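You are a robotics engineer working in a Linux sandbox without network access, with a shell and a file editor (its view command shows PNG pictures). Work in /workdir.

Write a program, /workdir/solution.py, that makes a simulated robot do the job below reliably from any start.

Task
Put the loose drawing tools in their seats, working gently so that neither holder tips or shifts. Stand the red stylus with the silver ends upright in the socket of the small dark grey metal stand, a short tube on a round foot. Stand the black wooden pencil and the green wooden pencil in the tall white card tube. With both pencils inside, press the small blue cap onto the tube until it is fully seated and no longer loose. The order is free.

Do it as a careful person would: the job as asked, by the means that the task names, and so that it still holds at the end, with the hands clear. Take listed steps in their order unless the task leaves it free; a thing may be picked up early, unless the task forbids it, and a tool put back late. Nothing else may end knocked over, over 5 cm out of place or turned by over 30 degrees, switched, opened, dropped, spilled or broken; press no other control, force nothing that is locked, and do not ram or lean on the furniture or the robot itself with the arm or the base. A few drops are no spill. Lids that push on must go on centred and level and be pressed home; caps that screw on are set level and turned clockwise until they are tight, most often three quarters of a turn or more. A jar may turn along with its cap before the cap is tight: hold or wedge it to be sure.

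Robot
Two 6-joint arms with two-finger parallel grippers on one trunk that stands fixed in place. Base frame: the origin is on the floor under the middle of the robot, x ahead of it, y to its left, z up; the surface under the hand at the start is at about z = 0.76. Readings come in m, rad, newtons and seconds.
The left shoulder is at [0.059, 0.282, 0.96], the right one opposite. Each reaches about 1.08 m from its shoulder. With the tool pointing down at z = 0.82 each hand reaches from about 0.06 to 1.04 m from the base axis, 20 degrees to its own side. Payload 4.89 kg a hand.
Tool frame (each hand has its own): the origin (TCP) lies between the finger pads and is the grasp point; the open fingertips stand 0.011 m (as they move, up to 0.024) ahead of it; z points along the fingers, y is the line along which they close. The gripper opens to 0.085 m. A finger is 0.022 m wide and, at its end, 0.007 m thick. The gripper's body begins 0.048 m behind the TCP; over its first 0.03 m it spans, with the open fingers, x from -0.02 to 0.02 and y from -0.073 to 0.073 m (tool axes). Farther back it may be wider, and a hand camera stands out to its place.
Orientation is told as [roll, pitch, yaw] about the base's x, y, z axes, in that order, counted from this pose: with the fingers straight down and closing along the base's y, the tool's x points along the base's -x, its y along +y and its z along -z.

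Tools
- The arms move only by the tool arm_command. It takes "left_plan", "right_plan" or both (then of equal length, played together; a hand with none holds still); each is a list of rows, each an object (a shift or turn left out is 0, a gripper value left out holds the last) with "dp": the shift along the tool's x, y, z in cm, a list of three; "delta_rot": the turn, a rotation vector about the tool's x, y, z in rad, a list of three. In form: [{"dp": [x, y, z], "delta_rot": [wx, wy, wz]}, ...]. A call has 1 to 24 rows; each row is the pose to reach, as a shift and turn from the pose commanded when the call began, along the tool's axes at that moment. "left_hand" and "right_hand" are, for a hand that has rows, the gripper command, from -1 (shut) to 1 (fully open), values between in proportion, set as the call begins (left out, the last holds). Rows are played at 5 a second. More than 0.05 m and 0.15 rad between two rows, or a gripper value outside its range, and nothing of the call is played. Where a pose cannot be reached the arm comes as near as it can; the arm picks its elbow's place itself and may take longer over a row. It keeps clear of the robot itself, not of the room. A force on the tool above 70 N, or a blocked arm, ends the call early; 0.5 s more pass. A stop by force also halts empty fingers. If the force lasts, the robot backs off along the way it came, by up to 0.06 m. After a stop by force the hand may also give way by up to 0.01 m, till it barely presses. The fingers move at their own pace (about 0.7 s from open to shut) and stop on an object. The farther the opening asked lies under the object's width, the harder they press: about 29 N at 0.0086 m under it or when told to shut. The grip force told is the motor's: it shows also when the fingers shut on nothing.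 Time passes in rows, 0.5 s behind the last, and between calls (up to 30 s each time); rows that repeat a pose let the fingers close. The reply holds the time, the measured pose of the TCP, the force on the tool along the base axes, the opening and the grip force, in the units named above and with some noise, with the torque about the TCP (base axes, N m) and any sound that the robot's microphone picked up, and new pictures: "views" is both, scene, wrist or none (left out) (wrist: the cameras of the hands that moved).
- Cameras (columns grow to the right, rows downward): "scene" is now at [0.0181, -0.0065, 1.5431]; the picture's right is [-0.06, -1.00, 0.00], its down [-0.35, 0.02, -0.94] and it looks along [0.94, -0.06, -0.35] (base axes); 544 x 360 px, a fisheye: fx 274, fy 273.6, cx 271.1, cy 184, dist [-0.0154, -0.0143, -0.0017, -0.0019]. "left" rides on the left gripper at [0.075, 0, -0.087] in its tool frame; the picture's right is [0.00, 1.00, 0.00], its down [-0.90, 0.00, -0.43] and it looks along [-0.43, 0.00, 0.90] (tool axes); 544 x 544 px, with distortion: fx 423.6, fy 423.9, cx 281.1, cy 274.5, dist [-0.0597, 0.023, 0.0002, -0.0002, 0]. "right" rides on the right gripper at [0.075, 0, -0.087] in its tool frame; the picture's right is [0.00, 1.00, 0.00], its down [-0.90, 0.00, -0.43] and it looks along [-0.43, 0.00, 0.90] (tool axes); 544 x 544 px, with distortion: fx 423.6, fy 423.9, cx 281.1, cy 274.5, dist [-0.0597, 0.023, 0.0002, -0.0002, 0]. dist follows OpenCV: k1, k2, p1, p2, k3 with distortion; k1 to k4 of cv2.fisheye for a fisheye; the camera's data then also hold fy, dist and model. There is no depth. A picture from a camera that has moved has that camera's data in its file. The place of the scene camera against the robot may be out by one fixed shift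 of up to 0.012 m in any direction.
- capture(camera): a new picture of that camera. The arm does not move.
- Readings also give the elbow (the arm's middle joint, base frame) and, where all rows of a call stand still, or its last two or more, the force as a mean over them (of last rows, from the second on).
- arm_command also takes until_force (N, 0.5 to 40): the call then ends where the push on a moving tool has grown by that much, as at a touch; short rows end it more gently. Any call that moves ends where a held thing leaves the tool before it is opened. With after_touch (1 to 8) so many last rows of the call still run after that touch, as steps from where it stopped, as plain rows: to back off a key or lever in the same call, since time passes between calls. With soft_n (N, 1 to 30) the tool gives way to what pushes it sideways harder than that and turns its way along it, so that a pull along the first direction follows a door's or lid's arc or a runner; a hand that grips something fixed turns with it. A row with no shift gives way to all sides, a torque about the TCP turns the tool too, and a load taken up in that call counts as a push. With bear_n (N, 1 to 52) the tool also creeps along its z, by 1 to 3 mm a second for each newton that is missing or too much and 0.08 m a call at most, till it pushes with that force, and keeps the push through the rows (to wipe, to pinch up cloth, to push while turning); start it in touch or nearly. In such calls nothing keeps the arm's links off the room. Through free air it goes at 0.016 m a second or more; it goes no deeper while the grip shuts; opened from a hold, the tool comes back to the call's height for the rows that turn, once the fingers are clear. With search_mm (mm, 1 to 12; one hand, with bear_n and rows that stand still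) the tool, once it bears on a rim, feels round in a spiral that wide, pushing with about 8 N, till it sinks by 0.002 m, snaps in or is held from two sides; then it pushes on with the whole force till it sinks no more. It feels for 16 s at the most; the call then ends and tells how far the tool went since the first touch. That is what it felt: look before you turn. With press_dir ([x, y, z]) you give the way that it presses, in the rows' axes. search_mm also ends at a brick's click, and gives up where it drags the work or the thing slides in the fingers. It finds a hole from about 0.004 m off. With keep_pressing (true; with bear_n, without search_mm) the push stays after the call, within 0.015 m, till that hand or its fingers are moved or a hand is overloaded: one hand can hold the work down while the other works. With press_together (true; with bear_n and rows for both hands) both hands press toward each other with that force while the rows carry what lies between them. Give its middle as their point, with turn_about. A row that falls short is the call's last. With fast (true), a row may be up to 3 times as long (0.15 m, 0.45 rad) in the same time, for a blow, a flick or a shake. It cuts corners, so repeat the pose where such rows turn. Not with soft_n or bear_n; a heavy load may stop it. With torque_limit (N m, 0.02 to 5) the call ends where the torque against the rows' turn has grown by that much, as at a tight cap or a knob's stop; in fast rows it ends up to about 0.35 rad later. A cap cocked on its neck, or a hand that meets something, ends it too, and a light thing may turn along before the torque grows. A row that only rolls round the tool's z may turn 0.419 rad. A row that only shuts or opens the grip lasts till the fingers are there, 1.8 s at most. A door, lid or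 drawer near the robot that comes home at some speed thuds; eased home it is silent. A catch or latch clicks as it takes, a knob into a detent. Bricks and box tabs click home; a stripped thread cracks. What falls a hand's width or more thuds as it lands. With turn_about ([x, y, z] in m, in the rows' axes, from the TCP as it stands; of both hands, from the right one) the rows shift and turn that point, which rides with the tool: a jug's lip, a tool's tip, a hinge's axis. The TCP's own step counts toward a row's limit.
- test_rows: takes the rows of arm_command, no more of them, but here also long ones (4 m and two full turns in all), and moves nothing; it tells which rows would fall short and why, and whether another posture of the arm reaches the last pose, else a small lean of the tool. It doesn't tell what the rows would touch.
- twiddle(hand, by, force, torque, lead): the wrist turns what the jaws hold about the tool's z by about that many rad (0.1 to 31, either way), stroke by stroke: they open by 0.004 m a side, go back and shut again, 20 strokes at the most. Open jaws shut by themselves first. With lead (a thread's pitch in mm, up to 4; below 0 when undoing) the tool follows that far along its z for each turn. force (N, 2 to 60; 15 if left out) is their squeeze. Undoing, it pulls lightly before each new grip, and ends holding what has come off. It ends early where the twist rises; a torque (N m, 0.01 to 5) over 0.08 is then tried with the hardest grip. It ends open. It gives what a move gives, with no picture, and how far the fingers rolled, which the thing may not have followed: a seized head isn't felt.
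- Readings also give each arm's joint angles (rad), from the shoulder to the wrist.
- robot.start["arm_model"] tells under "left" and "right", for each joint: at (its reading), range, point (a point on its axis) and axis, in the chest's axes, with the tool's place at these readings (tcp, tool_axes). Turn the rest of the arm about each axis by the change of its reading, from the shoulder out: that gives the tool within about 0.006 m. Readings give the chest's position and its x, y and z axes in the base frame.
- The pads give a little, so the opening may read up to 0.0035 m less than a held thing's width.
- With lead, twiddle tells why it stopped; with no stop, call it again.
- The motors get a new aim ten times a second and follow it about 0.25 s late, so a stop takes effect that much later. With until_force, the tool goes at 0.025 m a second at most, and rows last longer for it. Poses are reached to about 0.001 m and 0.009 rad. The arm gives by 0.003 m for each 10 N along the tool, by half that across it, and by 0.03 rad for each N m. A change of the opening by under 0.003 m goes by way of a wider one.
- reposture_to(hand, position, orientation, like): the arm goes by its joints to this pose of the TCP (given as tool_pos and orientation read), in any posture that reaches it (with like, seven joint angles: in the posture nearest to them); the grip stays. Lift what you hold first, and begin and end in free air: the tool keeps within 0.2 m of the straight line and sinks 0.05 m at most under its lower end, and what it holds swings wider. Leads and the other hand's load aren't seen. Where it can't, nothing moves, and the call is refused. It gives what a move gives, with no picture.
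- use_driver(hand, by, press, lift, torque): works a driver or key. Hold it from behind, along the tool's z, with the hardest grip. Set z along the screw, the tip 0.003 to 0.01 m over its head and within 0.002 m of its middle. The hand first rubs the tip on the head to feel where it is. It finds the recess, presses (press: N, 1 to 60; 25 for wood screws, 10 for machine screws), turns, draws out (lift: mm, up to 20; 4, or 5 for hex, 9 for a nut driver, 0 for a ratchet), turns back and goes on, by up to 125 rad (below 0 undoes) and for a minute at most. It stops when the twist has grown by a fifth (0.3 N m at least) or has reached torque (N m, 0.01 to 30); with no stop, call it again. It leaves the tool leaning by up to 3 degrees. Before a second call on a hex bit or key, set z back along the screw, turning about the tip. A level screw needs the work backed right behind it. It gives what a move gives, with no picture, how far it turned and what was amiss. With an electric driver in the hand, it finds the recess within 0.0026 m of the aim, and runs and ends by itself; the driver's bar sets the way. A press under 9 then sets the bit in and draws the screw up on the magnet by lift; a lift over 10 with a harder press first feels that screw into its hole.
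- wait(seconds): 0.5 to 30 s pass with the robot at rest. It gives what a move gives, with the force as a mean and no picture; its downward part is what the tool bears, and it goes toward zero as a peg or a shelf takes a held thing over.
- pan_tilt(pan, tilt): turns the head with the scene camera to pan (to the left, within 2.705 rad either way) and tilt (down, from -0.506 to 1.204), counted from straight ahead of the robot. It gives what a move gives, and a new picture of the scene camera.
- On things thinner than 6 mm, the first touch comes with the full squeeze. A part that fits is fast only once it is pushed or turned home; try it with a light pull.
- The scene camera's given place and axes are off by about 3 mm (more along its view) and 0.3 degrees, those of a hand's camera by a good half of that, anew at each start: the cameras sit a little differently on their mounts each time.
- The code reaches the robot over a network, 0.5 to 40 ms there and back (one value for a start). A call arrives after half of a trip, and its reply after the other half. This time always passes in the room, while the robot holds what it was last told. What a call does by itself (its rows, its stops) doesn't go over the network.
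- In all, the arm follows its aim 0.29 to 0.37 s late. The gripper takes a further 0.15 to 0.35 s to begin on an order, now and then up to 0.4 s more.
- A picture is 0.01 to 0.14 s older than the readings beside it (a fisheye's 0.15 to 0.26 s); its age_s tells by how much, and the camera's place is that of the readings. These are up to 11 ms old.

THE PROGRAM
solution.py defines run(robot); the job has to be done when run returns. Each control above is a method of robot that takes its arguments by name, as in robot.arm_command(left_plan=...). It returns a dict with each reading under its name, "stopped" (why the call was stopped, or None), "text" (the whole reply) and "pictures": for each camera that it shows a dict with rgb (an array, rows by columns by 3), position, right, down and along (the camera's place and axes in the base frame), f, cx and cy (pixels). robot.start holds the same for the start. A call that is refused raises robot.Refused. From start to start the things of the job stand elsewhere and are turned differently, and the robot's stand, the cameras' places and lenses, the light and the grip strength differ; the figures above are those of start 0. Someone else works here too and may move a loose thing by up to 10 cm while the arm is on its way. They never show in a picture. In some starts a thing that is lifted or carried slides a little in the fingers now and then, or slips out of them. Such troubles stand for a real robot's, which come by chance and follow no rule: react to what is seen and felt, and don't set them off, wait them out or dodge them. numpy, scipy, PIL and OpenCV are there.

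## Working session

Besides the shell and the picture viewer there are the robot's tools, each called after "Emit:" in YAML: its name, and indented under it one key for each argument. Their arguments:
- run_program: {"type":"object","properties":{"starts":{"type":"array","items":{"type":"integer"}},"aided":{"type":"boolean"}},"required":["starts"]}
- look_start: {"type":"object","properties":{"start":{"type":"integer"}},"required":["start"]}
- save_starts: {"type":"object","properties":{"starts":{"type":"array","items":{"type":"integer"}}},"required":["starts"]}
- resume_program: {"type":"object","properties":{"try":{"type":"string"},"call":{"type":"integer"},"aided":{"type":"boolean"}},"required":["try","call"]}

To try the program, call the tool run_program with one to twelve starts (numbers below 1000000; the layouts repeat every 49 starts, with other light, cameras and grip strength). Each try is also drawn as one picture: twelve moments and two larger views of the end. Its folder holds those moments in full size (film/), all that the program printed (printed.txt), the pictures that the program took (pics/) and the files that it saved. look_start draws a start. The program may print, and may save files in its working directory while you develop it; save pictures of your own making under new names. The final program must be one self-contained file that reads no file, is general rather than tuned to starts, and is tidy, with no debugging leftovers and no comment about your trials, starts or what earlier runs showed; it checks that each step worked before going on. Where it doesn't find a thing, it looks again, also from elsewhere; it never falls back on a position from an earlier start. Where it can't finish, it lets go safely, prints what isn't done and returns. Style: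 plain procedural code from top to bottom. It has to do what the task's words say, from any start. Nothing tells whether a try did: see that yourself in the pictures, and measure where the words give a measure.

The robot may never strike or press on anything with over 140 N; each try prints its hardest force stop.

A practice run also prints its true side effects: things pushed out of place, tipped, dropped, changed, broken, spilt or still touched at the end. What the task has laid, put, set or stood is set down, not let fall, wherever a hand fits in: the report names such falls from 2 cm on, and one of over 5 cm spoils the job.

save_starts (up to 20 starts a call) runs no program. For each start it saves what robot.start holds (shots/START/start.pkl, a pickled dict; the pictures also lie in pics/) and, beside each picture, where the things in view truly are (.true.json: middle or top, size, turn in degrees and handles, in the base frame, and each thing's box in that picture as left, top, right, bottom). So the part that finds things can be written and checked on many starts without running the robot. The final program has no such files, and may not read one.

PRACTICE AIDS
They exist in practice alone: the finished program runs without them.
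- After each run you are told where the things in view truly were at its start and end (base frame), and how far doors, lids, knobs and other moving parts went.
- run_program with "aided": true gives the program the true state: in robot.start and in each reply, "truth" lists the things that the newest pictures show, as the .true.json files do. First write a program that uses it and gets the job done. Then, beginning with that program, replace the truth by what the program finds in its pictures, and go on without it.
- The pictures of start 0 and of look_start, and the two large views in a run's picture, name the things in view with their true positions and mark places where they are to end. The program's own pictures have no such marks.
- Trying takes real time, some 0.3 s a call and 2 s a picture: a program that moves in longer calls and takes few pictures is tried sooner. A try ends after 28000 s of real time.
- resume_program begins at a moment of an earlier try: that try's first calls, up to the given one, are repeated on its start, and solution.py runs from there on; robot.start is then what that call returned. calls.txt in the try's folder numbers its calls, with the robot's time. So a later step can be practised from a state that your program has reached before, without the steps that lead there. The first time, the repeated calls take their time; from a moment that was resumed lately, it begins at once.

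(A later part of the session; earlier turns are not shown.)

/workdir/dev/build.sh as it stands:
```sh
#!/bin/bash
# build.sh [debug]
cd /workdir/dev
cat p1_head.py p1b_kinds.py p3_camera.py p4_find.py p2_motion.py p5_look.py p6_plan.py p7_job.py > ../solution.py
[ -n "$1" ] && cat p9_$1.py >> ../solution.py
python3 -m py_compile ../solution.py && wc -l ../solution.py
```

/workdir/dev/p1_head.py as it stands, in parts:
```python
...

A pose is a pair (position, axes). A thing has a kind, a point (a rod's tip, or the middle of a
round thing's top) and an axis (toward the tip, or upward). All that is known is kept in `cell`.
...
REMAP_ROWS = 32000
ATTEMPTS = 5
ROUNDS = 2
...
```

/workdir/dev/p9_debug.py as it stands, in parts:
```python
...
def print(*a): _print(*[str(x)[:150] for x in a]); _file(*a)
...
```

```bash
cd /workdir/dev && sed -i 's/^ATTEMPTS = 5$/ATTEMPTS = 7/' p1_head.py && ./build.sh && grep -n "ATTEMPTS =" ../solution.py && grep -nE "open\(|imwrite|truth|pickle|import " ../solution.py; awk 'length>120' ../solution.py | wc -l; cp ../solution.py /workdir/dev/final_candidate_1.py
```

```text
1522 ../solution.py
65:ATTEMPTS = 7
9:from itertools import combinations, product
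10:from types import SimpleNamespace
12:import cv2
13:import numpy as np
14:from scipy.spatial.transform import Rotation
0
```

Emit:
run_program:
  starts: [30,31,32,33,34,35,36,37,38,39]
  aided: false

```text
start 30: the program ran to its end; ended at 347 s after 133 calls; force stops 0; side effects: none; picture: runs/049_start30/film.png
truly, at the start (base frame, m): stylus middle [0.572, -0.086, 0.765], turned -165.0 degrees; stylus stand top [0.635, 0.137, 0.768], turned -4.0 degrees; drawing pencil middle [0.581, 0.486, 0.764], turned 141.0 degrees; pencil tube top [0.739, -0.27, 0.764], turned 80.0 degrees; drawing pencil middle [0.799, 0.346, 0.764], turned 136.0 degrees; card tube middle [0.739, -0.27, 0.86], turned 80.0 degrees; blue cap middle [0.62, -0.2, 0.765], turned -90.0 degrees
truly, at the end (base frame, m): stylus middle [0.64, 0.136, 0.828], turned -43.0 degrees; stylus stand top [0.635, 0.137, 0.768], turned -4.0 degrees; pencil tube top [0.738, -0.27, 0.764], turned 82.0 degrees; card tube middle [0.738, -0.27, 0.86], turned 82.0 degrees
truly, parts that move: trackpad slides from 0 (shut) to 1 (open) mm: -0 at the start, -0 to -0 on the way, -0 at the end
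All four things are seated.

start 31: the program ran to its end; ended at 430 s after 168 calls; force stops 0; side effects: none; picture: runs/049_start31/film.png
truly, at the start (base frame, m): stylus middle [0.794, -0.079, 0.765], turned -8.0 degrees; stylus stand top [0.789, 0.145, 0.768], turned 74.0 degrees; drawing pencil middle [0.561, 0.38, 0.764], turned 129.0 degrees; pencil tube top [0.745, 0.007, 0.764], turned 127.0 degrees; drawing pencil middle [0.679, 0.381, 0.764], turned 98.0 degrees; card tube middle [0.745, 0.007, 0.86], turned 127.0 degrees; blue cap middle [0.57, -0.2, 0.765], turned -90.0 degrees
truly, at the end (base frame, m): stylus middle [0.793, 0.145, 0.829], turned -29.0 degrees; stylus stand top [0.789, 0.145, 0.768], turned 74.0 degrees; pencil tube top [0.745, 0.007, 0.764], turned 126.0 degrees; card tube middle [0.745, 0.007, 0.86], turned 126.0 degrees
truly, parts that move: trackpad slides from 0 (shut) to 1 (open) mm: -0 at the start, -0 to -0 on the way, -0 at the end; left alt key slides from 0 (shut) to 1 (open) mm: -0 at the start, -0 to -0 on the way, -0 at the end; space bar slides from 0 (shut) to 1 (open) mm: -0 at the start, -0 to -0 on the way, -0 at the end; fn key slides from 0 (shut) to 1 (open) mm: -0 at the start, -0 to -0 on the way, -0 at the end; left ctrl key slides from 0 (shut) to 1 (open) mm: -0 at the start, -0 to -0 on the way, -0 at the end; right alt key slides from 0 (shut) to 1 (open) mm: -0 at the start, -0 to -0 on the way, -0 at the end; menu key slides from 0 (shut) to 1 (open) mm: -0 at the start, -0 to -0 on the way, -0 at the end; letter c key slides from 0 (shut) to 1 (open) mm: -0 at the start, -0 to -0 on the way, -0 at the end
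All four things are seated.

start 32: the program ran to its end; ended at 415 s after 165 calls; force stops 0; side effects: none; picture: runs/049_start32/film.png
truly, at the start (base frame, m): stylus middle [0.901, 0.009, 0.765], turned -56.0 degrees; stylus stand top [0.754, 0.292, 0.768], turned 173.0 degrees; drawing pencil middle [0.616, 0.47, 0.764], turned -143.0 degrees; pencil tube top [0.59, 0.007, 0.764], turned 137.0 degrees; drawing pencil middle [0.955, 0.256, 0.764], turned -83.0 degrees; card tube middle [0.59, 0.007, 0.86], turned 137.0 degrees
truly, at the end (base frame, m): stylus middle [0.754, 0.293, 0.829], turned 36.0 degrees; stylus stand top [0.754, 0.292, 0.768], turned 173.0 degrees; pencil tube top [0.589, 0.007, 0.764], turned 139.0 degrees; card tube middle [0.589, 0.007, 0.86], turned 139.0 degrees
truly, parts that move: trackpad slides from 0 (shut) to 1 (open) mm: -0 at the start, -0 to -0 on the way, -0 at the end; laptop lid turns from 0 (shut) to 105 (open) degrees: 95.7 at the start, 95.7 to 95.7 on the way, 95.7 at the end
All four things are seated.

start 33: the program ran to its end; ended at 350 s after 136 calls; force stops 0; side effects: none; picture: runs/049_start33/film.png
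truly, at the start (base frame, m): stylus middle [0.675, -0.143, 0.765], turned 87.0 degrees; stylus stand top [0.863, 0.071, 0.768], turned 46.0 degrees; drawing pencil middle [0.649, 0.311, 0.764], turned -168.0 degrees; pencil tube top [0.721, -0.384, 0.764], turned 79.0 degrees; drawing pencil middle [0.743, 0.109, 0.764], turned -107.0 degrees; card tube middle [0.721, -0.384, 0.86], turned 79.0 degrees; blue cap middle [0.62, -0.25, 0.765], turned -90.0 degrees
truly, at the end (base frame, m): stylus middle [0.863, 0.07, 0.829], turned -54.0 degrees; stylus stand top [0.863, 0.071, 0.768], turned 46.0 degrees; pencil tube top [0.721, -0.384, 0.764], turned 78.0 degrees; card tube middle [0.721, -0.384, 0.86], turned 78.0 degrees
truly, parts that move: trackpad slides from 0 (shut) to 1 (open) mm: -0 at the start, -0 to -0 on the way, -0 at the end; laptop lid turns from 0 (shut) to 105 (open) degrees: 95.7 at the start, 95.7 to 95.7 on the way, 95.7 at the end; left ctrl key slides from 0 (shut) to 1 (open) mm: -0 at the start, -0 to -0 on the way, -0 at the end; fn key slides from 0 (shut) to 1 (open) mm: -0 at the start, -0 to -0 on the way, -0 at the end; left alt key slides from 0 (shut) to 1 (open) mm: -0 at the start, -0 to -0 on the way, -0 at the end; space bar slides from 0 (shut) to 1 (open) mm: -0 at the start, -0 to -0 on the way, -0 at the end; left shift key slides from 0 (shut) to 1 (open) mm: -0 at the start, -0 to -0 on the way, -0 at the end; letter z key slides from 0 (shut) to 1 (open) mm: -0 at the start, -0 to -0 on the way, -0 at the end
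All four things are seated.

start 34: the program ran to its end; ended at 464 s after 182 calls; force stops 0; side effects: none; picture: runs/049_start34/film.png
truly, at the start (base frame, m): stylus middle [0.652, -0.104, 0.765], turned 83.0 degrees; stylus stand top [0.918, 0.065, 0.768], turned -19.0 degrees; drawing pencil middle [0.678, 0.066, 0.764], turned 100.0 degrees; pencil tube top [0.867, -0.339, 0.764], turned 56.0 degrees; drawing pencil middle [0.888, 0.337, 0.764], turned -86.0 degrees; card tube middle [0.867, -0.339, 0.86], turned 56.0 degrees
truly, at the end (base frame, m): stylus middle [0.914, 0.064, 0.829], turned -127.0 degrees; stylus stand top [0.918, 0.065, 0.768], turned -19.0 degrees; pencil tube top [0.867, -0.339, 0.764], turned 56.0 degrees; card tube middle [0.867, -0.339, 0.86], turned 56.0 degrees
truly, parts that move: trackpad slides from 0 (shut) to 1 (open) mm: -0 at the start, -0 to -0 on the way, -0 at the end; fn key slides from 0 (shut) to 1 (open) mm: -0 at the start, -0 to -0 on the way, -0 at the end; left alt key slides from 0 (shut) to 1 (open) mm: -0 at the start, -0 to -0 on the way, -0 at the end; space bar slides from 0 (shut) to 1 (open) mm: -0 at the start, -0 to -0 on the way, -0 at the end; letter z key slides from 0 (shut) to 1 (open) mm: -0 at the start, -0 to -0 on the way, -0 at the end; letter x key slides from 0 (shut) to 1 (open) mm: -0 at the start, -0 to -0 on the way, -0 at the end; letter c key slides from 0 (shut) to 1 (open) mm: -0 at the start, -0 to -0 on the way, -0 at the end; right alt key slides from 0 (shut) to 1 (open) mm: -0 at the start, -0 to -0 on the way, -0 at the end
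Trouble: the left arm was stopped on its way (stopped in row 12 (left hand): the held thing left the tool).
Trouble: the right arm was stopped on its way (stopped in row 17 (right hand): the held thing left the tool).
Trouble: the fingers stand 0.0 mm apart: they don't hold the green pencil.
All four things are seated.

start 35: the program ran to its end; ended at 360 s after 145 calls; force stops 0; side effects: none; picture: runs/049_start35/film.png
truly, at the start (base frame, m): stylus middle [0.745, -0.028, 0.765], turned -96.0 degrees; stylus stand top [0.656, 0.014, 0.768], turned -14.0 degrees; drawing pencil middle [0.865, 0.19, 0.764], turned 49.0 degrees; pencil tube top [0.834, -0.132, 0.764], turned -106.0 degrees; drawing pencil middle [0.845, 0.456, 0.764], turned 44.0 degrees; card tube middle [0.834, -0.132, 0.86], turned -106.0 degrees; stylus stand middle [0.656, 0.014, 0.785], turned -14.0 degrees; blue cap middle [0.67, -0.25, 0.765], turned -90.0 degrees
truly, at the end (base frame, m): stylus middle [0.653, 0.018, 0.829], turned 110.0 degrees; stylus stand top [0.656, 0.014, 0.768], turned -14.0 degrees; pencil tube top [0.834, -0.132, 0.764], turned -106.0 degrees; card tube middle [0.834, -0.132, 0.86], turned -106.0 degrees
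truly, parts that move: trackpad slides from 0 (shut) to 1 (open) mm: -0 at the start, -0 to -0 on the way, -0 at the end; right alt key slides from 0 (shut) to 1 (open) mm: -0 at the start, -0 to -0 on the way, -0 at the end; left arrow key slides from 0 (shut) to 1 (open) mm: -0 at the start, -0 to -0 on the way, -0 at the end; menu key slides from 0 (shut) to 1 (open) mm: -0 at the start, -0 to -0 on the way, -0 at the end; right ctrl key slides from 0 (shut) to 1 (open) mm: -0 at the start, -0 to -0 on the way, -0 at the end; down arrow key slides from 0 (shut) to 1 (open) mm: -0 at the start, -0 to -0 on the way, -0 at the end; space bar slides from 0 (shut) to 1 (open) mm: -0 at the start, -0 to -0 on the way, -0 at the end
All four things are seated.

start 36: the program ran to its end; ended at 413 s after 177 calls; force stops 0; side effects: none; picture: runs/049_start36/film.png
truly, at the start (base frame, m): stylus middle [0.656, 0.148, 0.765], turned 179.0 degrees; stylus stand top [0.821, -0.193, 0.768], turned -107.0 degrees; drawing pencil middle [0.604, 0.334, 0.764], turned -50.0 degrees; pencil tube top [0.563, -0.38, 0.764], turned -90.0 degrees; drawing pencil middle [0.537, 0.16, 0.764], turned 101.0 degrees; card tube middle [0.563, -0.38, 0.86], turned -90.0 degrees; blue cap middle [0.57, -0.25, 0.765], turned -90.0 degrees
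truly, at the end (base frame, m): stylus middle [0.822, -0.191, 0.829], turned 32.0 degrees; stylus stand top [0.821, -0.193, 0.768], turned -107.0 degrees; pencil tube top [0.562, -0.381, 0.764], turned -90.0 degrees; card tube middle [0.562, -0.381, 0.86], turned -90.0 degrees; blue cap middle [0.562, -0.381, 0.957], turned -105.0 degrees
truly, parts that move: trackpad slides from 0 (shut) to 1 (open) mm: -0 at the start, -0 to -0 on the way, -0 at the end; space bar slides from 0 (shut) to 1 (open) mm: -0 at the start, -0 to -0 on the way, -0 at the end; laptop lid turns from 0 (shut) to 105 (open) degrees: 95.7 at the start, 95.7 to 95.7 on the way, 95.7 at the end; right arrow key slides from 0 (shut) to 1 (open) mm: -0 at the start, -0 to -0 on the way, -0 at the end; down arrow key slides from 0 (shut) to 1 (open) mm: -0 at the start, -0 to -0 on the way, -0 at the end; left arrow key slides from 0 (shut) to 1 (open) mm: -0 at the start, -0 to -0 on the way, -0 at the end; up arrow key slides from 0 (shut) to 1 (open) mm: -0 at the start, -0 to -0 on the way, -0 at the end; right ctrl key slides from 0 (shut) to 1 (open) mm: -0 at the start, -0 to -0 on the way, -0 at the end
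Trouble: the fingertips came to rest 7 mm over the table.
Trouble: the left arm was stopped on its way (stopped in row 9 (left hand): the held thing left the tool).
All four things are seated.

start 37: the program ran to its end; ended at 515 s after 203 calls; force stops 0; side effects: none; picture: runs/049_start37/film.png
truly, at the start (base frame, m): stylus middle [0.715, 0.027, 0.765], turned 109.0 degrees; stylus stand top [0.919, -0.168, 0.768], turned 27.0 degrees; drawing pencil middle [0.712, 0.314, 0.764], turned 159.0 degrees; pencil tube top [0.7, -0.446, 0.764], turned -143.0 degrees; drawing pencil middle [0.911, 0.085, 0.764], turned 153.0 degrees; card tube middle [0.7, -0.446, 0.86], turned -143.0 degrees; blue cap middle [0.62, -0.25, 0.765], turned -90.0 degrees
truly, at the end (base frame, m): stylus middle [0.923, -0.168, 0.829], turned -18.0 degrees; stylus stand top [0.919, -0.168, 0.768], turned 27.0 degrees; pencil tube top [0.699, -0.445, 0.764], turned -142.0 degrees; card tube middle [0.699, -0.445, 0.86], turned -142.0 degrees
truly, parts that move: trackpad slides from 0 (shut) to 1 (open) mm: -0 at the start, -0 to -0 on the way, -0 at the end; right alt key slides from 0 (shut) to 1 (open) mm: -0 at the start, -0 to -0 on the way, -0 at the end; left arrow key slides from 0 (shut) to 1 (open) mm: -0 at the start, -0 to -0 on the way, -0 at the end; menu key slides from 0 (shut) to 1 (open) mm: -0 at the start, -0 to -0 on the way, -0 at the end; right ctrl key slides from 0 (shut) to 1 (open) mm: -0 at the start, -0 to -0 on the way, -0 at the end; space bar slides from 0 (shut) to 1 (open) mm: -0 at the start, -0 to -0 on the way, -0 at the end; down arrow key slides from 0 (shut) to 1 (open) mm: -0 at the start, -0 to -0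 on the way, -0 at the end; laptop lid turns from 0 (shut) to 105 (open) degrees: 95.7 at the start, 95.7 to 95.7 on the way, 95.7 at the end
Trouble: the fingers stand 0.0 mm apart: they don't hold the black pencil.
Trouble: the right arm was stopped on its way (stopped in row 17 (right hand): the held thing left the tool).
All four things are seated.

start 38: the program ran to its end; ended at 391 s after 156 calls; force stops 0; side effects: none; picture: runs/049_start38/film.png
truly, at the start (base frame, m): stylus middle [0.878, -0.034, 0.765], turned 98.0 degrees; stylus stand top [0.952, 0.122, 0.768], turned -163.0 degrees; drawing pencil middle [0.635, 0.258, 0.764], turned -110.0 degrees; pencil tube top [0.691, 0.024, 0.764], turned -173.0 degrees; drawing pencil middle [0.929, 0.259, 0.764], turned -23.0 degrees; card tube middle [0.691, 0.024, 0.86], turned -173.0 degrees; blue cap middle [0.62, -0.2, 0.765], turned -90.0 degrees
truly, at the end (base frame, m): stylus middle [0.957, 0.121, 0.829], turned -28.0 degrees; stylus stand top [0.952, 0.122, 0.768], turned -163.0 degrees; pencil tube top [0.69, 0.023, 0.764], turned -175.0 degrees; card tube middle [0.69, 0.023, 0.86], turned -175.0 degrees
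truly, parts that move: trackpad slides from 0 (shut) to 1 (open) mm: -0 at the start, -0 to -0 on the way, -0 at the end; laptop lid turns from 0 (shut) to 105 (open) degrees: 95.7 at the start, 95.7 to 95.7 on the way, 95.7 at the end; left ctrl key slides from 0 (shut) to 1 (open) mm: -0 at the start, -0 to -0 on the way, -0 at the end; fn key slides from 0 (shut) to 1 (open) mm: -0 at the start, -0 to -0 on the way, -0 at the end; left alt key slides from 0 (shut) to 1 (open) mm: -0 at the start, -0 to -0 on the way, -0 at the end; left shift key slides from 0 (shut) to 1 (open) mm: -0 at the start, -0 to -0 on the way, -0 at the end; letter z key slides from 0 (shut) to 1 (open) mm: -0 at the start, -0 to -0 on the way, -0 at the end; letter x key slides from 0 (shut) to 1 (open) mm: -0 at the start, -0 to -0 on the way, -0 at the end
Trouble: the fingers stand 0.1 mm apart: they don't hold the black pencil.
All four things are seated.

start 39: the program ran to its end; ended at 441 s after 176 calls; force stops 0; side effects: none; picture: runs/049_start39/film.png
truly, at the start (base frame, m): stylus middle [0.781, -0.04, 0.765], turned 173.0 degrees; stylus stand top [0.742, 0.259, 0.768], turned -131.0 degrees; drawing pencil middle [0.589, 0.208, 0.764], turned 128.0 degrees; pencil tube top [0.699, -0.176, 0.764], turned -45.0 degrees; drawing pencil middle [0.891, 0.255, 0.764], turned 147.0 degrees; card tube middle [0.699, -0.176, 0.86], turned -45.0 degrees; stylus stand middle [0.742, 0.259, 0.785], turned -131.0 degrees; blue cap middle [0.62, -0.25, 0.765], turned -90.0 degrees
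truly, at the end (base frame, m): stylus middle [0.746, 0.261, 0.829], turned 18.0 degrees; stylus stand top [0.742, 0.259, 0.768], turned -131.0 degrees; pencil tube top [0.699, -0.176, 0.764], turned -45.0 degrees; card tube middle [0.699, -0.176, 0.86], turned -45.0 degrees
truly, parts that move: trackpad slides from 0 (shut) to 1 (open) mm: -0 at the start, -0 to -0 on the way, -0 at the end; space bar slides from 0 (shut) to 1 (open) mm: -0 at the start, -0 to -0 on the way, -0 at the end; left ctrl key slides from 0 (shut) to 1 (open) mm: -0 at the start, -0 to -0 on the way, -0 at the end; fn key slides from 0 (shut) to 1 (open) mm: -0 at the start, -0 to -0 on the way, -0 at the end; left shift key slides from 0 (shut) to 1 (open) mm: -0 at the start, -0 to -0 on the way, -0 at the end; caps lock key slides from 0 (shut) to 1 (open) mm: -0 at the start, -0 to -0 on the way, -0 at the end; tab key slides from 0 (shut) to 1 (open) mm: -0 at the start, -0 to -0 on the way, -0 at the end; left alt key slides from 0 (shut) to 1 (open) mm: -0 at the start, -0 to -0 on the way, -0 at the end
Trouble: the fingers stand 0.1 mm apart: they don't hold the green pencil.
All four things are seated.
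```

```bash
cd /workdir/runs && ls 049_start30 049_start30/film; ls 049_start30/pics | tr '\n' ' '; python3 -c "
from PIL import Image; print(Image.open('049_start30/film.png').size)"; tail -12 049_start30/calls.txt | cut -c1-200
```

```text
049_start30:
calls.txt
film
film.png
pics
printed.txt
solution.py

049_start30/film:
00_0s.png
01_18s.png
02_41s.png
03_54s.png
04_100s.png
05_125s.png
06_148s.png
07_177s.png
08_221s.png
09_247s.png
10_293s.png
11_347s.png
000_left.json 000_left.png 000_right.json 000_right.png 000_scene.json 000_scene.png 004_left.json 004_left.png 006_left.json 006_left.png 009_left.json 009_left.png 011_left.json 011_left.png 014_left.json 014_left.png 016_left.json 016_left.png 019_left.json 019_left.png 023_right.json 023_right.png 025_right.json 025_right.png 028_right.json 028_right.png 030_right.json 030_right.png 033_right.json 033_right.png 035_right.json 035_right.png 038_right.json 038_right.png 041_left.json 041_left.png 055_right.json 055_right.png 056_left.json 056_left.png 069_right.json 069_right.png 072_left.json 072_left.png 085_right.json 085_right.png 086_left.json 086_left.png 098_right.json 098_right.png 101_right.json 101_right.png 110_right.json 110_right.png 119_right.json 119_right.png 135_right.json 135_right.png 141_left.json 141_left.png 151_right.json 151_right.png 152_left.json 152_left.png 161_right.json 161_right.png (1280, 1000)
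122 321.1 s capture
123 321.2 s capture
124 323.2 s arm_command
125 326.7 s arm_command
126 328.8 s arm_command
127 329.7 s arm_command
128 332.1 s arm_command
129 337.9 s arm_command
130 339.8 s arm_command
131 339.8 s capture
132 345.7 s arm_command
133 347.2 s arm_command
```

View /workdir/runs/049_start30/film.png

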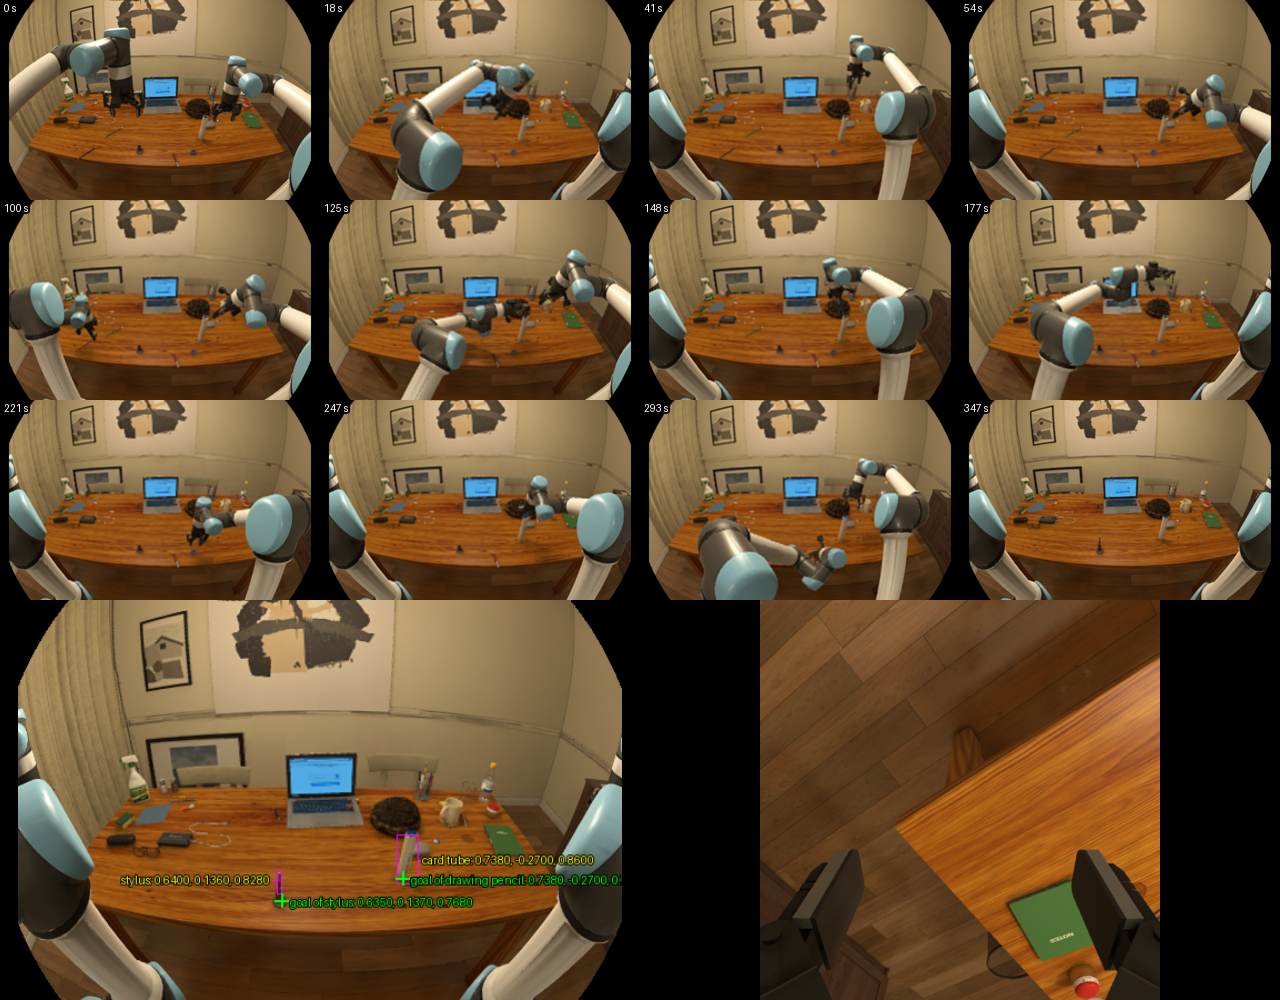

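```bash
mkdir -p /tmp/v && cat > /workdir/dev/verify.py <<'EOF'
"""verify.py RUN start:tx,ty,sx,sy ...  -> contact sheet of the tube's mouth (before / after the cap) and the stand."""
import sys, json, glob, cv2, numpy as np
def load(p):
    j = json.load(open(p[:-4] + '.json')); return j
def proj(j, P):
    R = np.array([j['right'], j['down'], j['along']]); l = R @ (np.array(P) - j['position'])
    if l[2] < 0.02: return None, None
    K = np.array([[j['f'], 0, j['cx']], [0, j['fy'], j['cy']], [0, 0, 1]])
    if abs(l[0] / l[2]) > 0.8 or abs(l[1] / l[2]) > 0.8: return None, None
    uv, _ = cv2.projectPoints(l[None], np.zeros(3), np.zeros(3), K, np.array(j['dist'], float))
    return uv.ravel(), np.linalg.norm(l)
def crop(p, P, half, size=190):
    j = load(p); uv, d = proj(j, P); r = half * j['f'] / d; z = size / (2 * r)
    up, _ = proj(j, np.array(P) + [0, 0, 0.01])
    a = 0 if up is None or np.linalg.norm(up - uv) < 4 else np.arctan2((up - uv)[0], -(up - uv)[1])
    R = z * np.array([[np.cos(a), np.sin(a)], [-np.sin(a), np.cos(a)]])
    M = np.hstack([R, (size / 2 - R @ uv)[:, None]])
    im = cv2.warpAffine(cv2.imread(p), M, (size, size), flags=cv2.INTER_CUBIC)
    im = np.uint8(255 * (im / 255.) ** 0.75)
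    cv2.putText(im, p.split('/')[-3][4:] + ' ' + p.split('/')[-1][:3], (3, 13), 0, 0.42, (255, 255, 255), 1); return im
tiles = []
for arg in sys.argv[2:]:
    s, v = arg.split(':'); tx, ty, sx, sy = map(float, v.split(','))
    pics = [p for p in sorted(glob.glob(f'/workdir/runs/{sys.argv[1]}_start{s}/pics/*.png')) if 'scene' not in p]
    T, S = [tx, ty, 0.96], [sx, sy, 0.83]
    top = []
    for p in pics:
        j = load(p); uv, d = proj(j, T)
        if uv is not None and d < 0.42 and (j['position'][2] - 0.96) / d > 0.85 and np.all((uv > 30) & (uv < 514)):
            im = crop(p, T, 0.012).astype(float); m = im.mean((0, 1))
            top.append((p, m[0] > 1.25 * m[2], im))
    capped = [p for p, b, _ in top if b]
    pink = [p for p, b, im in top if not b and p < capped[0] and ((im[..., 2] > 1.15 * im[..., 1]) & (im[..., 0] > 0.75 * im[..., 1]) & (im[..., 2] > 70)).mean() > 0.02]
    opened = [p for p, b, _ in top if not b and np.linalg.norm(np.array(load(p)['position'][:2]) - T[:2]) < 0.085]
    tiles.append(np.hstack([crop((opened or pink)[-1], T, 0.026), crop(capped[-1], T, 0.026), crop(pics[-1], S, 0.08)]))
if len(tiles) % 2: tiles.append(0 * tiles[0])
cv2.imwrite('/tmp/v/sheet.png', np.vstack([np.hstack(tiles[i:i + 2]) for i in range(0, len(tiles), 2)]))
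EOF
cd /workdir/dev && cat ../runs/049_start30/pics/135_right.json | head -c 600; echo; python3 verify.py 049 30:0.738,-0.27,0.635,0.137 31:0.745,0.007,0.789,0.145 32:0.589,0.007,0.754,0.292 33:0.721,-0.384,0.863,0.071 34:0.867,-0.339,0.918,0.065 35:0.834,-0.132,0.656,0.014 36:0.562,-0.381,0.821,-0.193 37:0.699,-0.445,0.919,-0.168 38:0.69,0.023,0.952,0.122 39:0.699,-0.176,0.742,0.259
```

```text
{"position": [0.7506, -0.2839, 1.1298], "right": [0.6417, 0.767, -0.0003], "down": [0.767, -0.6416, -0.0083], "along": [-0.0065, 0.005, -1.0], "f": 423.6, "cx": 281.1, "cy": 274.5, "fy": 423.9, "dist": [-0.0597, 0.023, 0.0002, -0.0002, 0], "model": "radial", "age_s": 0.021}
```

View /tmp/v/sheet.png

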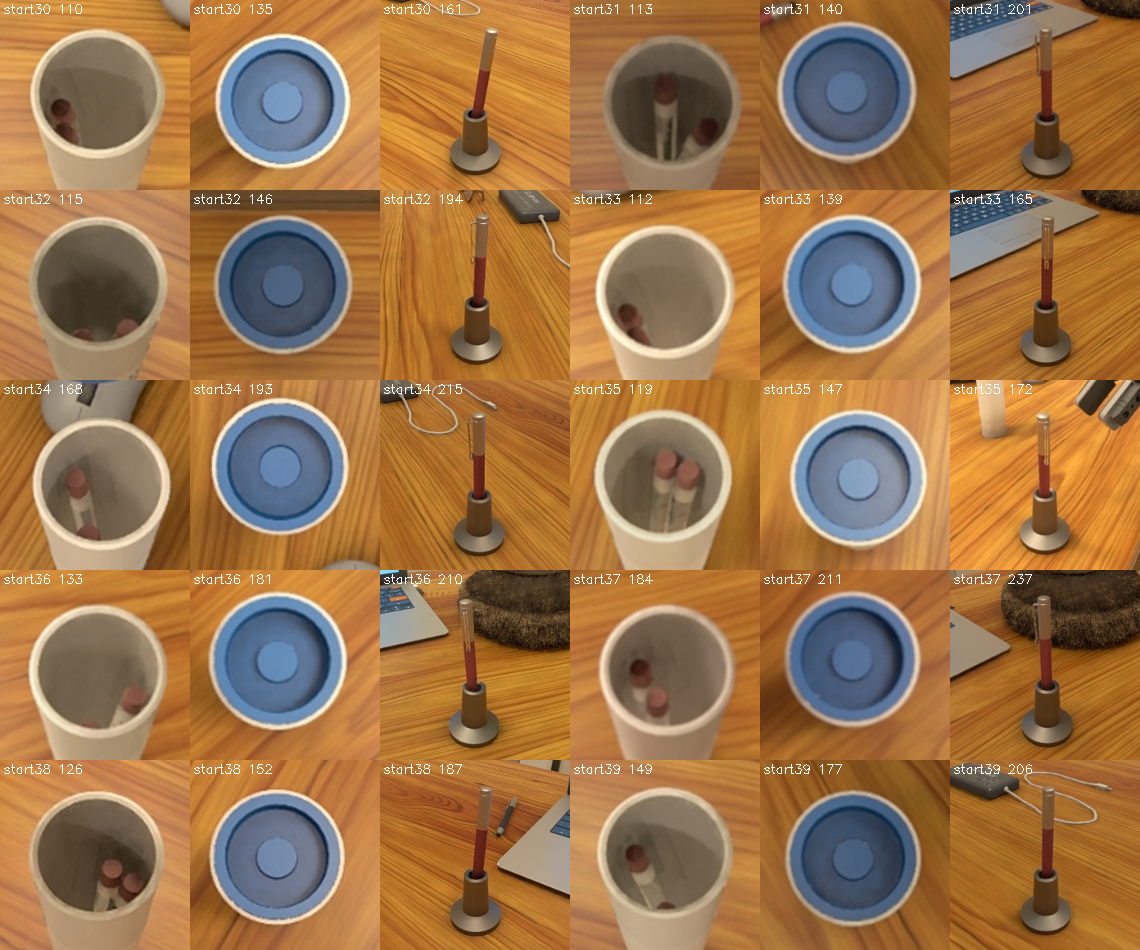

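```bash
cd /workdir/runs && for d in 043_* 048_*; do echo -n "$d "; grep "CHECK stylus_stands" $d/log.txt | tail -1 | cut -d' ' -f6- | tr '\n' ' '; grep "let go" $d/log.txt | tail -1 | cut -d' ' -f6-; done; grep -h -A3 "held rod" 048_start59/log.txt | tail -6 | cut -c1-250; tail -12 048_start59/moves.txt | cut -c1-200; python3 - <<'EOF'
import json,glob
f=sorted(glob.glob('/workdir/shots/*/pics/*scene*.true.json'))[0]
d=json.load(open(f)); t=d if isinstance(d,list) else d.get('things')
for x in t:
    if 'stylus' in x['name']: print(x)
EOF
```

```text
043_start49 True pt [1.0148 0.0084 0.773 ] ax [ 0.015  0.018 -1.   ] sc 0.61 go at [1.0036 0.0189 0.847 ] F [0.8, 0.5, 1.2] w 0.0093
043_start50 True pt [0.9652 0.13   0.771 ] ax [-0.016  0.045 -0.999] sc 0.53 go at [0.9561 0.1469 0.8441] F [-0.2, -1.3, 4.2] w 0.0091
043_start51 True pt [0.9517 0.1797 0.768 ] ax [-0.023 -0.028 -0.999] sc 0.54 go at [0.9406 0.1936 0.8448] F [-0.1, -0.2, 0.4] w 0.0098
043_start52 True pt [0.7858 0.0026 0.773 ] ax [-0.035  0.007 -0.999] sc 0.58 go at [ 0.7898 -0.0176  0.8456] F [-0.7, 0.5, 0.4] w 0.0093
043_start53 True pt [0.8621 0.2268 0.766 ] ax [-0.042  0.024 -0.999] sc 0.58 go at [0.8526 0.2082 0.8444] F [-0.5, 0.1, 1.8] w 0.0093
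043_start54 True pt [ 0.9343 -0.0603  0.772 ] ax [-0.021 -0.012 -1.   ] sc 0.60 go at [ 0.9253 -0.0449  0.8461] F [0.1, -0.9, 1.5] w 0.0094
043_start55 True pt [0.8163 0.1187 0.757 ] ax [ 0.008  0.009 -1.   ] sc 0.45 go at [0.8048 0.1023 0.8436] F [0.1, -0.3, 1.3] w 0.0093
043_start56 True pt [0.7886 0.0744 0.771 ] ax [-0.016  0.045 -0.999] sc 0.63 go at [0.7778 0.0925 0.8445] F [0.3, -0.6, 0.6] w 0.0094
043_start57 True pt [0.6914 0.1114 0.768 ] ax [-0.021 -0.012 -1.   ] sc 0.45 go at [0.6822 0.0966 0.844 ] F [-0.3, 0.5, 1.1] w 0.0094
043_start58 True pt [ 0.7103 -0.0836  0.772 ] ax [-0.052 -0.03  -0.998] sc 0.58 go at [ 0.7044 -0.0672  0.8494] F [-0.4, -0.3, 0.7] w 0.0092
043_start63 True pt [0.9121 0.1776 0.771 ] ax [-0.053 -0.065 -0.996] sc 0.61 go at [0.8991 0.1917 0.8464] F [0.5, 0.3, 1.0] w 0.0094
043_start64 True pt [ 0.8388 -0.0311  0.772 ] ax [-0.004  0.011 -1.   ] sc 0.61 go at [ 0.8297 -0.0128  0.847 ] F [0.1, 0.5, 0.2] w 0.0092
048_start59 True pt [0.9661 0.2494 0.773 ] ax [ 0.  0. -1.] sc 0.56 go at [0.9518 0.2614 0.8457] F [0.0, -0.1, 0.7] w 0.0092
048_start60 True pt [0.9658 0.1868 0.768 ] ax [ 0.031 -0.037 -0.999] sc 0.56 go at [0.9499 0.2021 0.8441] F [-0.8, 0.8, 0.2] w 0.0092
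048_start61 True pt [ 0.9047 -0.0259  0.771 ] ax [-0.072 -0.042 -0.996] sc 0.58 go at [ 0.8967 -0.0075  0.8434] F [0.1, 0.0, 1.0] w 0.0094
048_start62 True pt [0.5706 0.0092 0.768 ] ax [-0.031 -0.037 -0.999] sc 0.49 go at [ 0.5559 -0.0023  0.8431] F [0.0, -0.7, 0.8] w 0.0094
048_start65 True pt [0.9651 0.1847 0.77  ] ax [-0.023  0.028 -0.999] sc 0.58 go at [0.9526 0.1997 0.8459] F [0.5, -0.1, -0.3] w 0.0091
048_start66 True pt [0.6198 0.0289 0.772 ] ax [-0.01  -0.006 -1.   ] sc 0.49 go at [0.6112 0.0126 0.8448] F [0.6, 0.5, 0.9] w 0.0092
048_start67 True pt [0.8632 0.1041 0.772 ] ax [-0.041  0.024 -0.999] sc 0.62 go at [0.8521 0.0867 0.844 ] F [0.9, 0.5, 1.3] w 0.0092
048_start68 True pt [0.8143 0.0204 0.772 ] ax [-0.012  0.034 -0.999] sc 0.60 go at [0.8062 0.0375 0.8424] F [-0.4, -0.4, 1.0] w 0.0091
048_start69 True pt [1.0198 0.2518 0.772 ] ax [ 0.008  0.009 -1.   ] sc 0.61 go at [1.0067 0.2647 0.8435] F [0.0, -0.3, 0.2] w 0.0093
048_start70 True pt [ 0.8736 -0.1099  0.768 ] ax [-0.041 -0.024 -0.999] sc 0.58 go at [ 0.866  -0.0954  0.845 ] F [0.3, 0.2, 1.4] w 0.0092
048_start71 True pt [ 0.9561 -0.0018  0.772 ] ax [-0.01  -0.006 -1.   ] sc 0.60 go at [0.9479 0.0147 0.8456] F [0.2, -0.1, 0.4] w 0.0093
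048_start72 True pt [0.6435 0.1839 0.77  ] ax [ 0.062 -0.036 -0.997] sc 0.59 go at [0.6325 0.1672 0.8455] F [-0.2, 0.2, 1.3] w 0.0092
[72 t=201]   let go at [ 0.6778 -0.4181  0.9744] F [-0.1, -0.4, -0.5] w 0.0078
--
[130 t=338]   held rod pt [0.9673 0.248  0.8274] ax [ 0.007 -0.002 -1.   ] sc 0.52 mid [0.9669 0.2481 0.8879] | load [0.0411 0.0016 0.0668] [0.703 0.004 0.711] was [ 0.0391 -0.      0.068 ] [ 0.706 -0.     0.708] 0.5s
        truth stylus [0.968, 0.248, 0.887] yaw 145.0 tilt 90 [0.826, 0.948]
        truth stylus [1.137, 0.164, 0.765] yaw 22.0 tilt 3 [0.76, 0.77]
[134 t=342]    stop: stopped in row 16 (left hand): the force on the tool changed by as much as was asked; the commanded pose now lies on the row's line, as far along as the tool got | heard: None left [0.9507, 0.2626, 0.8458] F [0.0, -0.1, 0.7] w 0.
127 left 27 pos [0.9533 0.2598 0.9037] err [ 0.4 -2.3 -0.1] rot 0.002 F [0.4, 0.4, -1.1] w 0.0092  travel
128 right 24 pos [0.8577 0.1533 1.016 ] err [-0.1  0.2  0.3] rot 0.004 F [-0.2, 0.2, -0.4] w 0.085  travel
131 left 3 pos [0.9526 0.2577 0.9041] err [-0.  -3.3 -0.3] rot 0.007 F [-0.2, -0.5, -0.5] w 0.0092  glide
132 left 1 pos [0.9532 0.2611 0.904 ] err [ 0.9 -2.7 -0.6] rot 0.007 F [-0.4, -0.3, -1.0] w 0.0092  trim
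133 left 1 pos [0.9522 0.2607 0.905 ] err [ 0.8 -3.2  0.2] rot 0.007 F [0.0, 0.3, -0.4] w 0.0092  trim
134 left 16 pos [0.9518 0.2614 0.8457] err [ 0.4 -2.5 -0.1] rot 0.012 F [0.0, -0.1, 0.7] w 0.0092 STOP glide
135 left 5 pos [0.9518 0.2614 0.8458] err [ 0.4 -2.5 -0. ] rot 0.005 F [0.1, 0.3, -0.3] w 0.0261  set_fingers
136 left 1 pos [0.9518 0.2614 0.8458] err [ 0.4 -2.5 -0. ] rot 0.005 F [0.6, 0.2, -0.2] w 0.0261  set_fingers
137 left 9 pos [0.9222 0.2912 0.8883] err [ 0.5 -2.6 -0.2] rot 0.005 F [1.0, 0.2, 0.5] w 0.0261  glide
139 right 32 pos [ 0.422  -0.7015  1.1984] err [ 2.  -1.5 -1.6] rot 0.008 F [1.0, -0.2, 0.1] w 0.085  travel
140 left 8 pos [0.8895 0.3123 0.9518] err [ 1.1 -2.4  0.3] rot 0.006 F [-0.3, 0.3, 0.1] w 0.0855  travel
142 left 22 pos [0.4217 0.6993 1.1978] err [ 1.7 -0.7 -2.2] rot 0.007 F [0.1, 0.0, 0.4] w 0.0855  travel
{'name': 'stylus', 'centre': [0.779, 0.188, 0.765], 'size': [0.122, 0.014, 0.009], 'yaw': 109.0, 'tilt': 3, 'foot_top_z': [0.76, 0.77], 'box': [192, 299, 223, 311]}
{'name': 'stylus stand', 'top': [1.018, 0.007, 0.768], 'size': [0.019, 0.019], 'yaw': 140.0}
```

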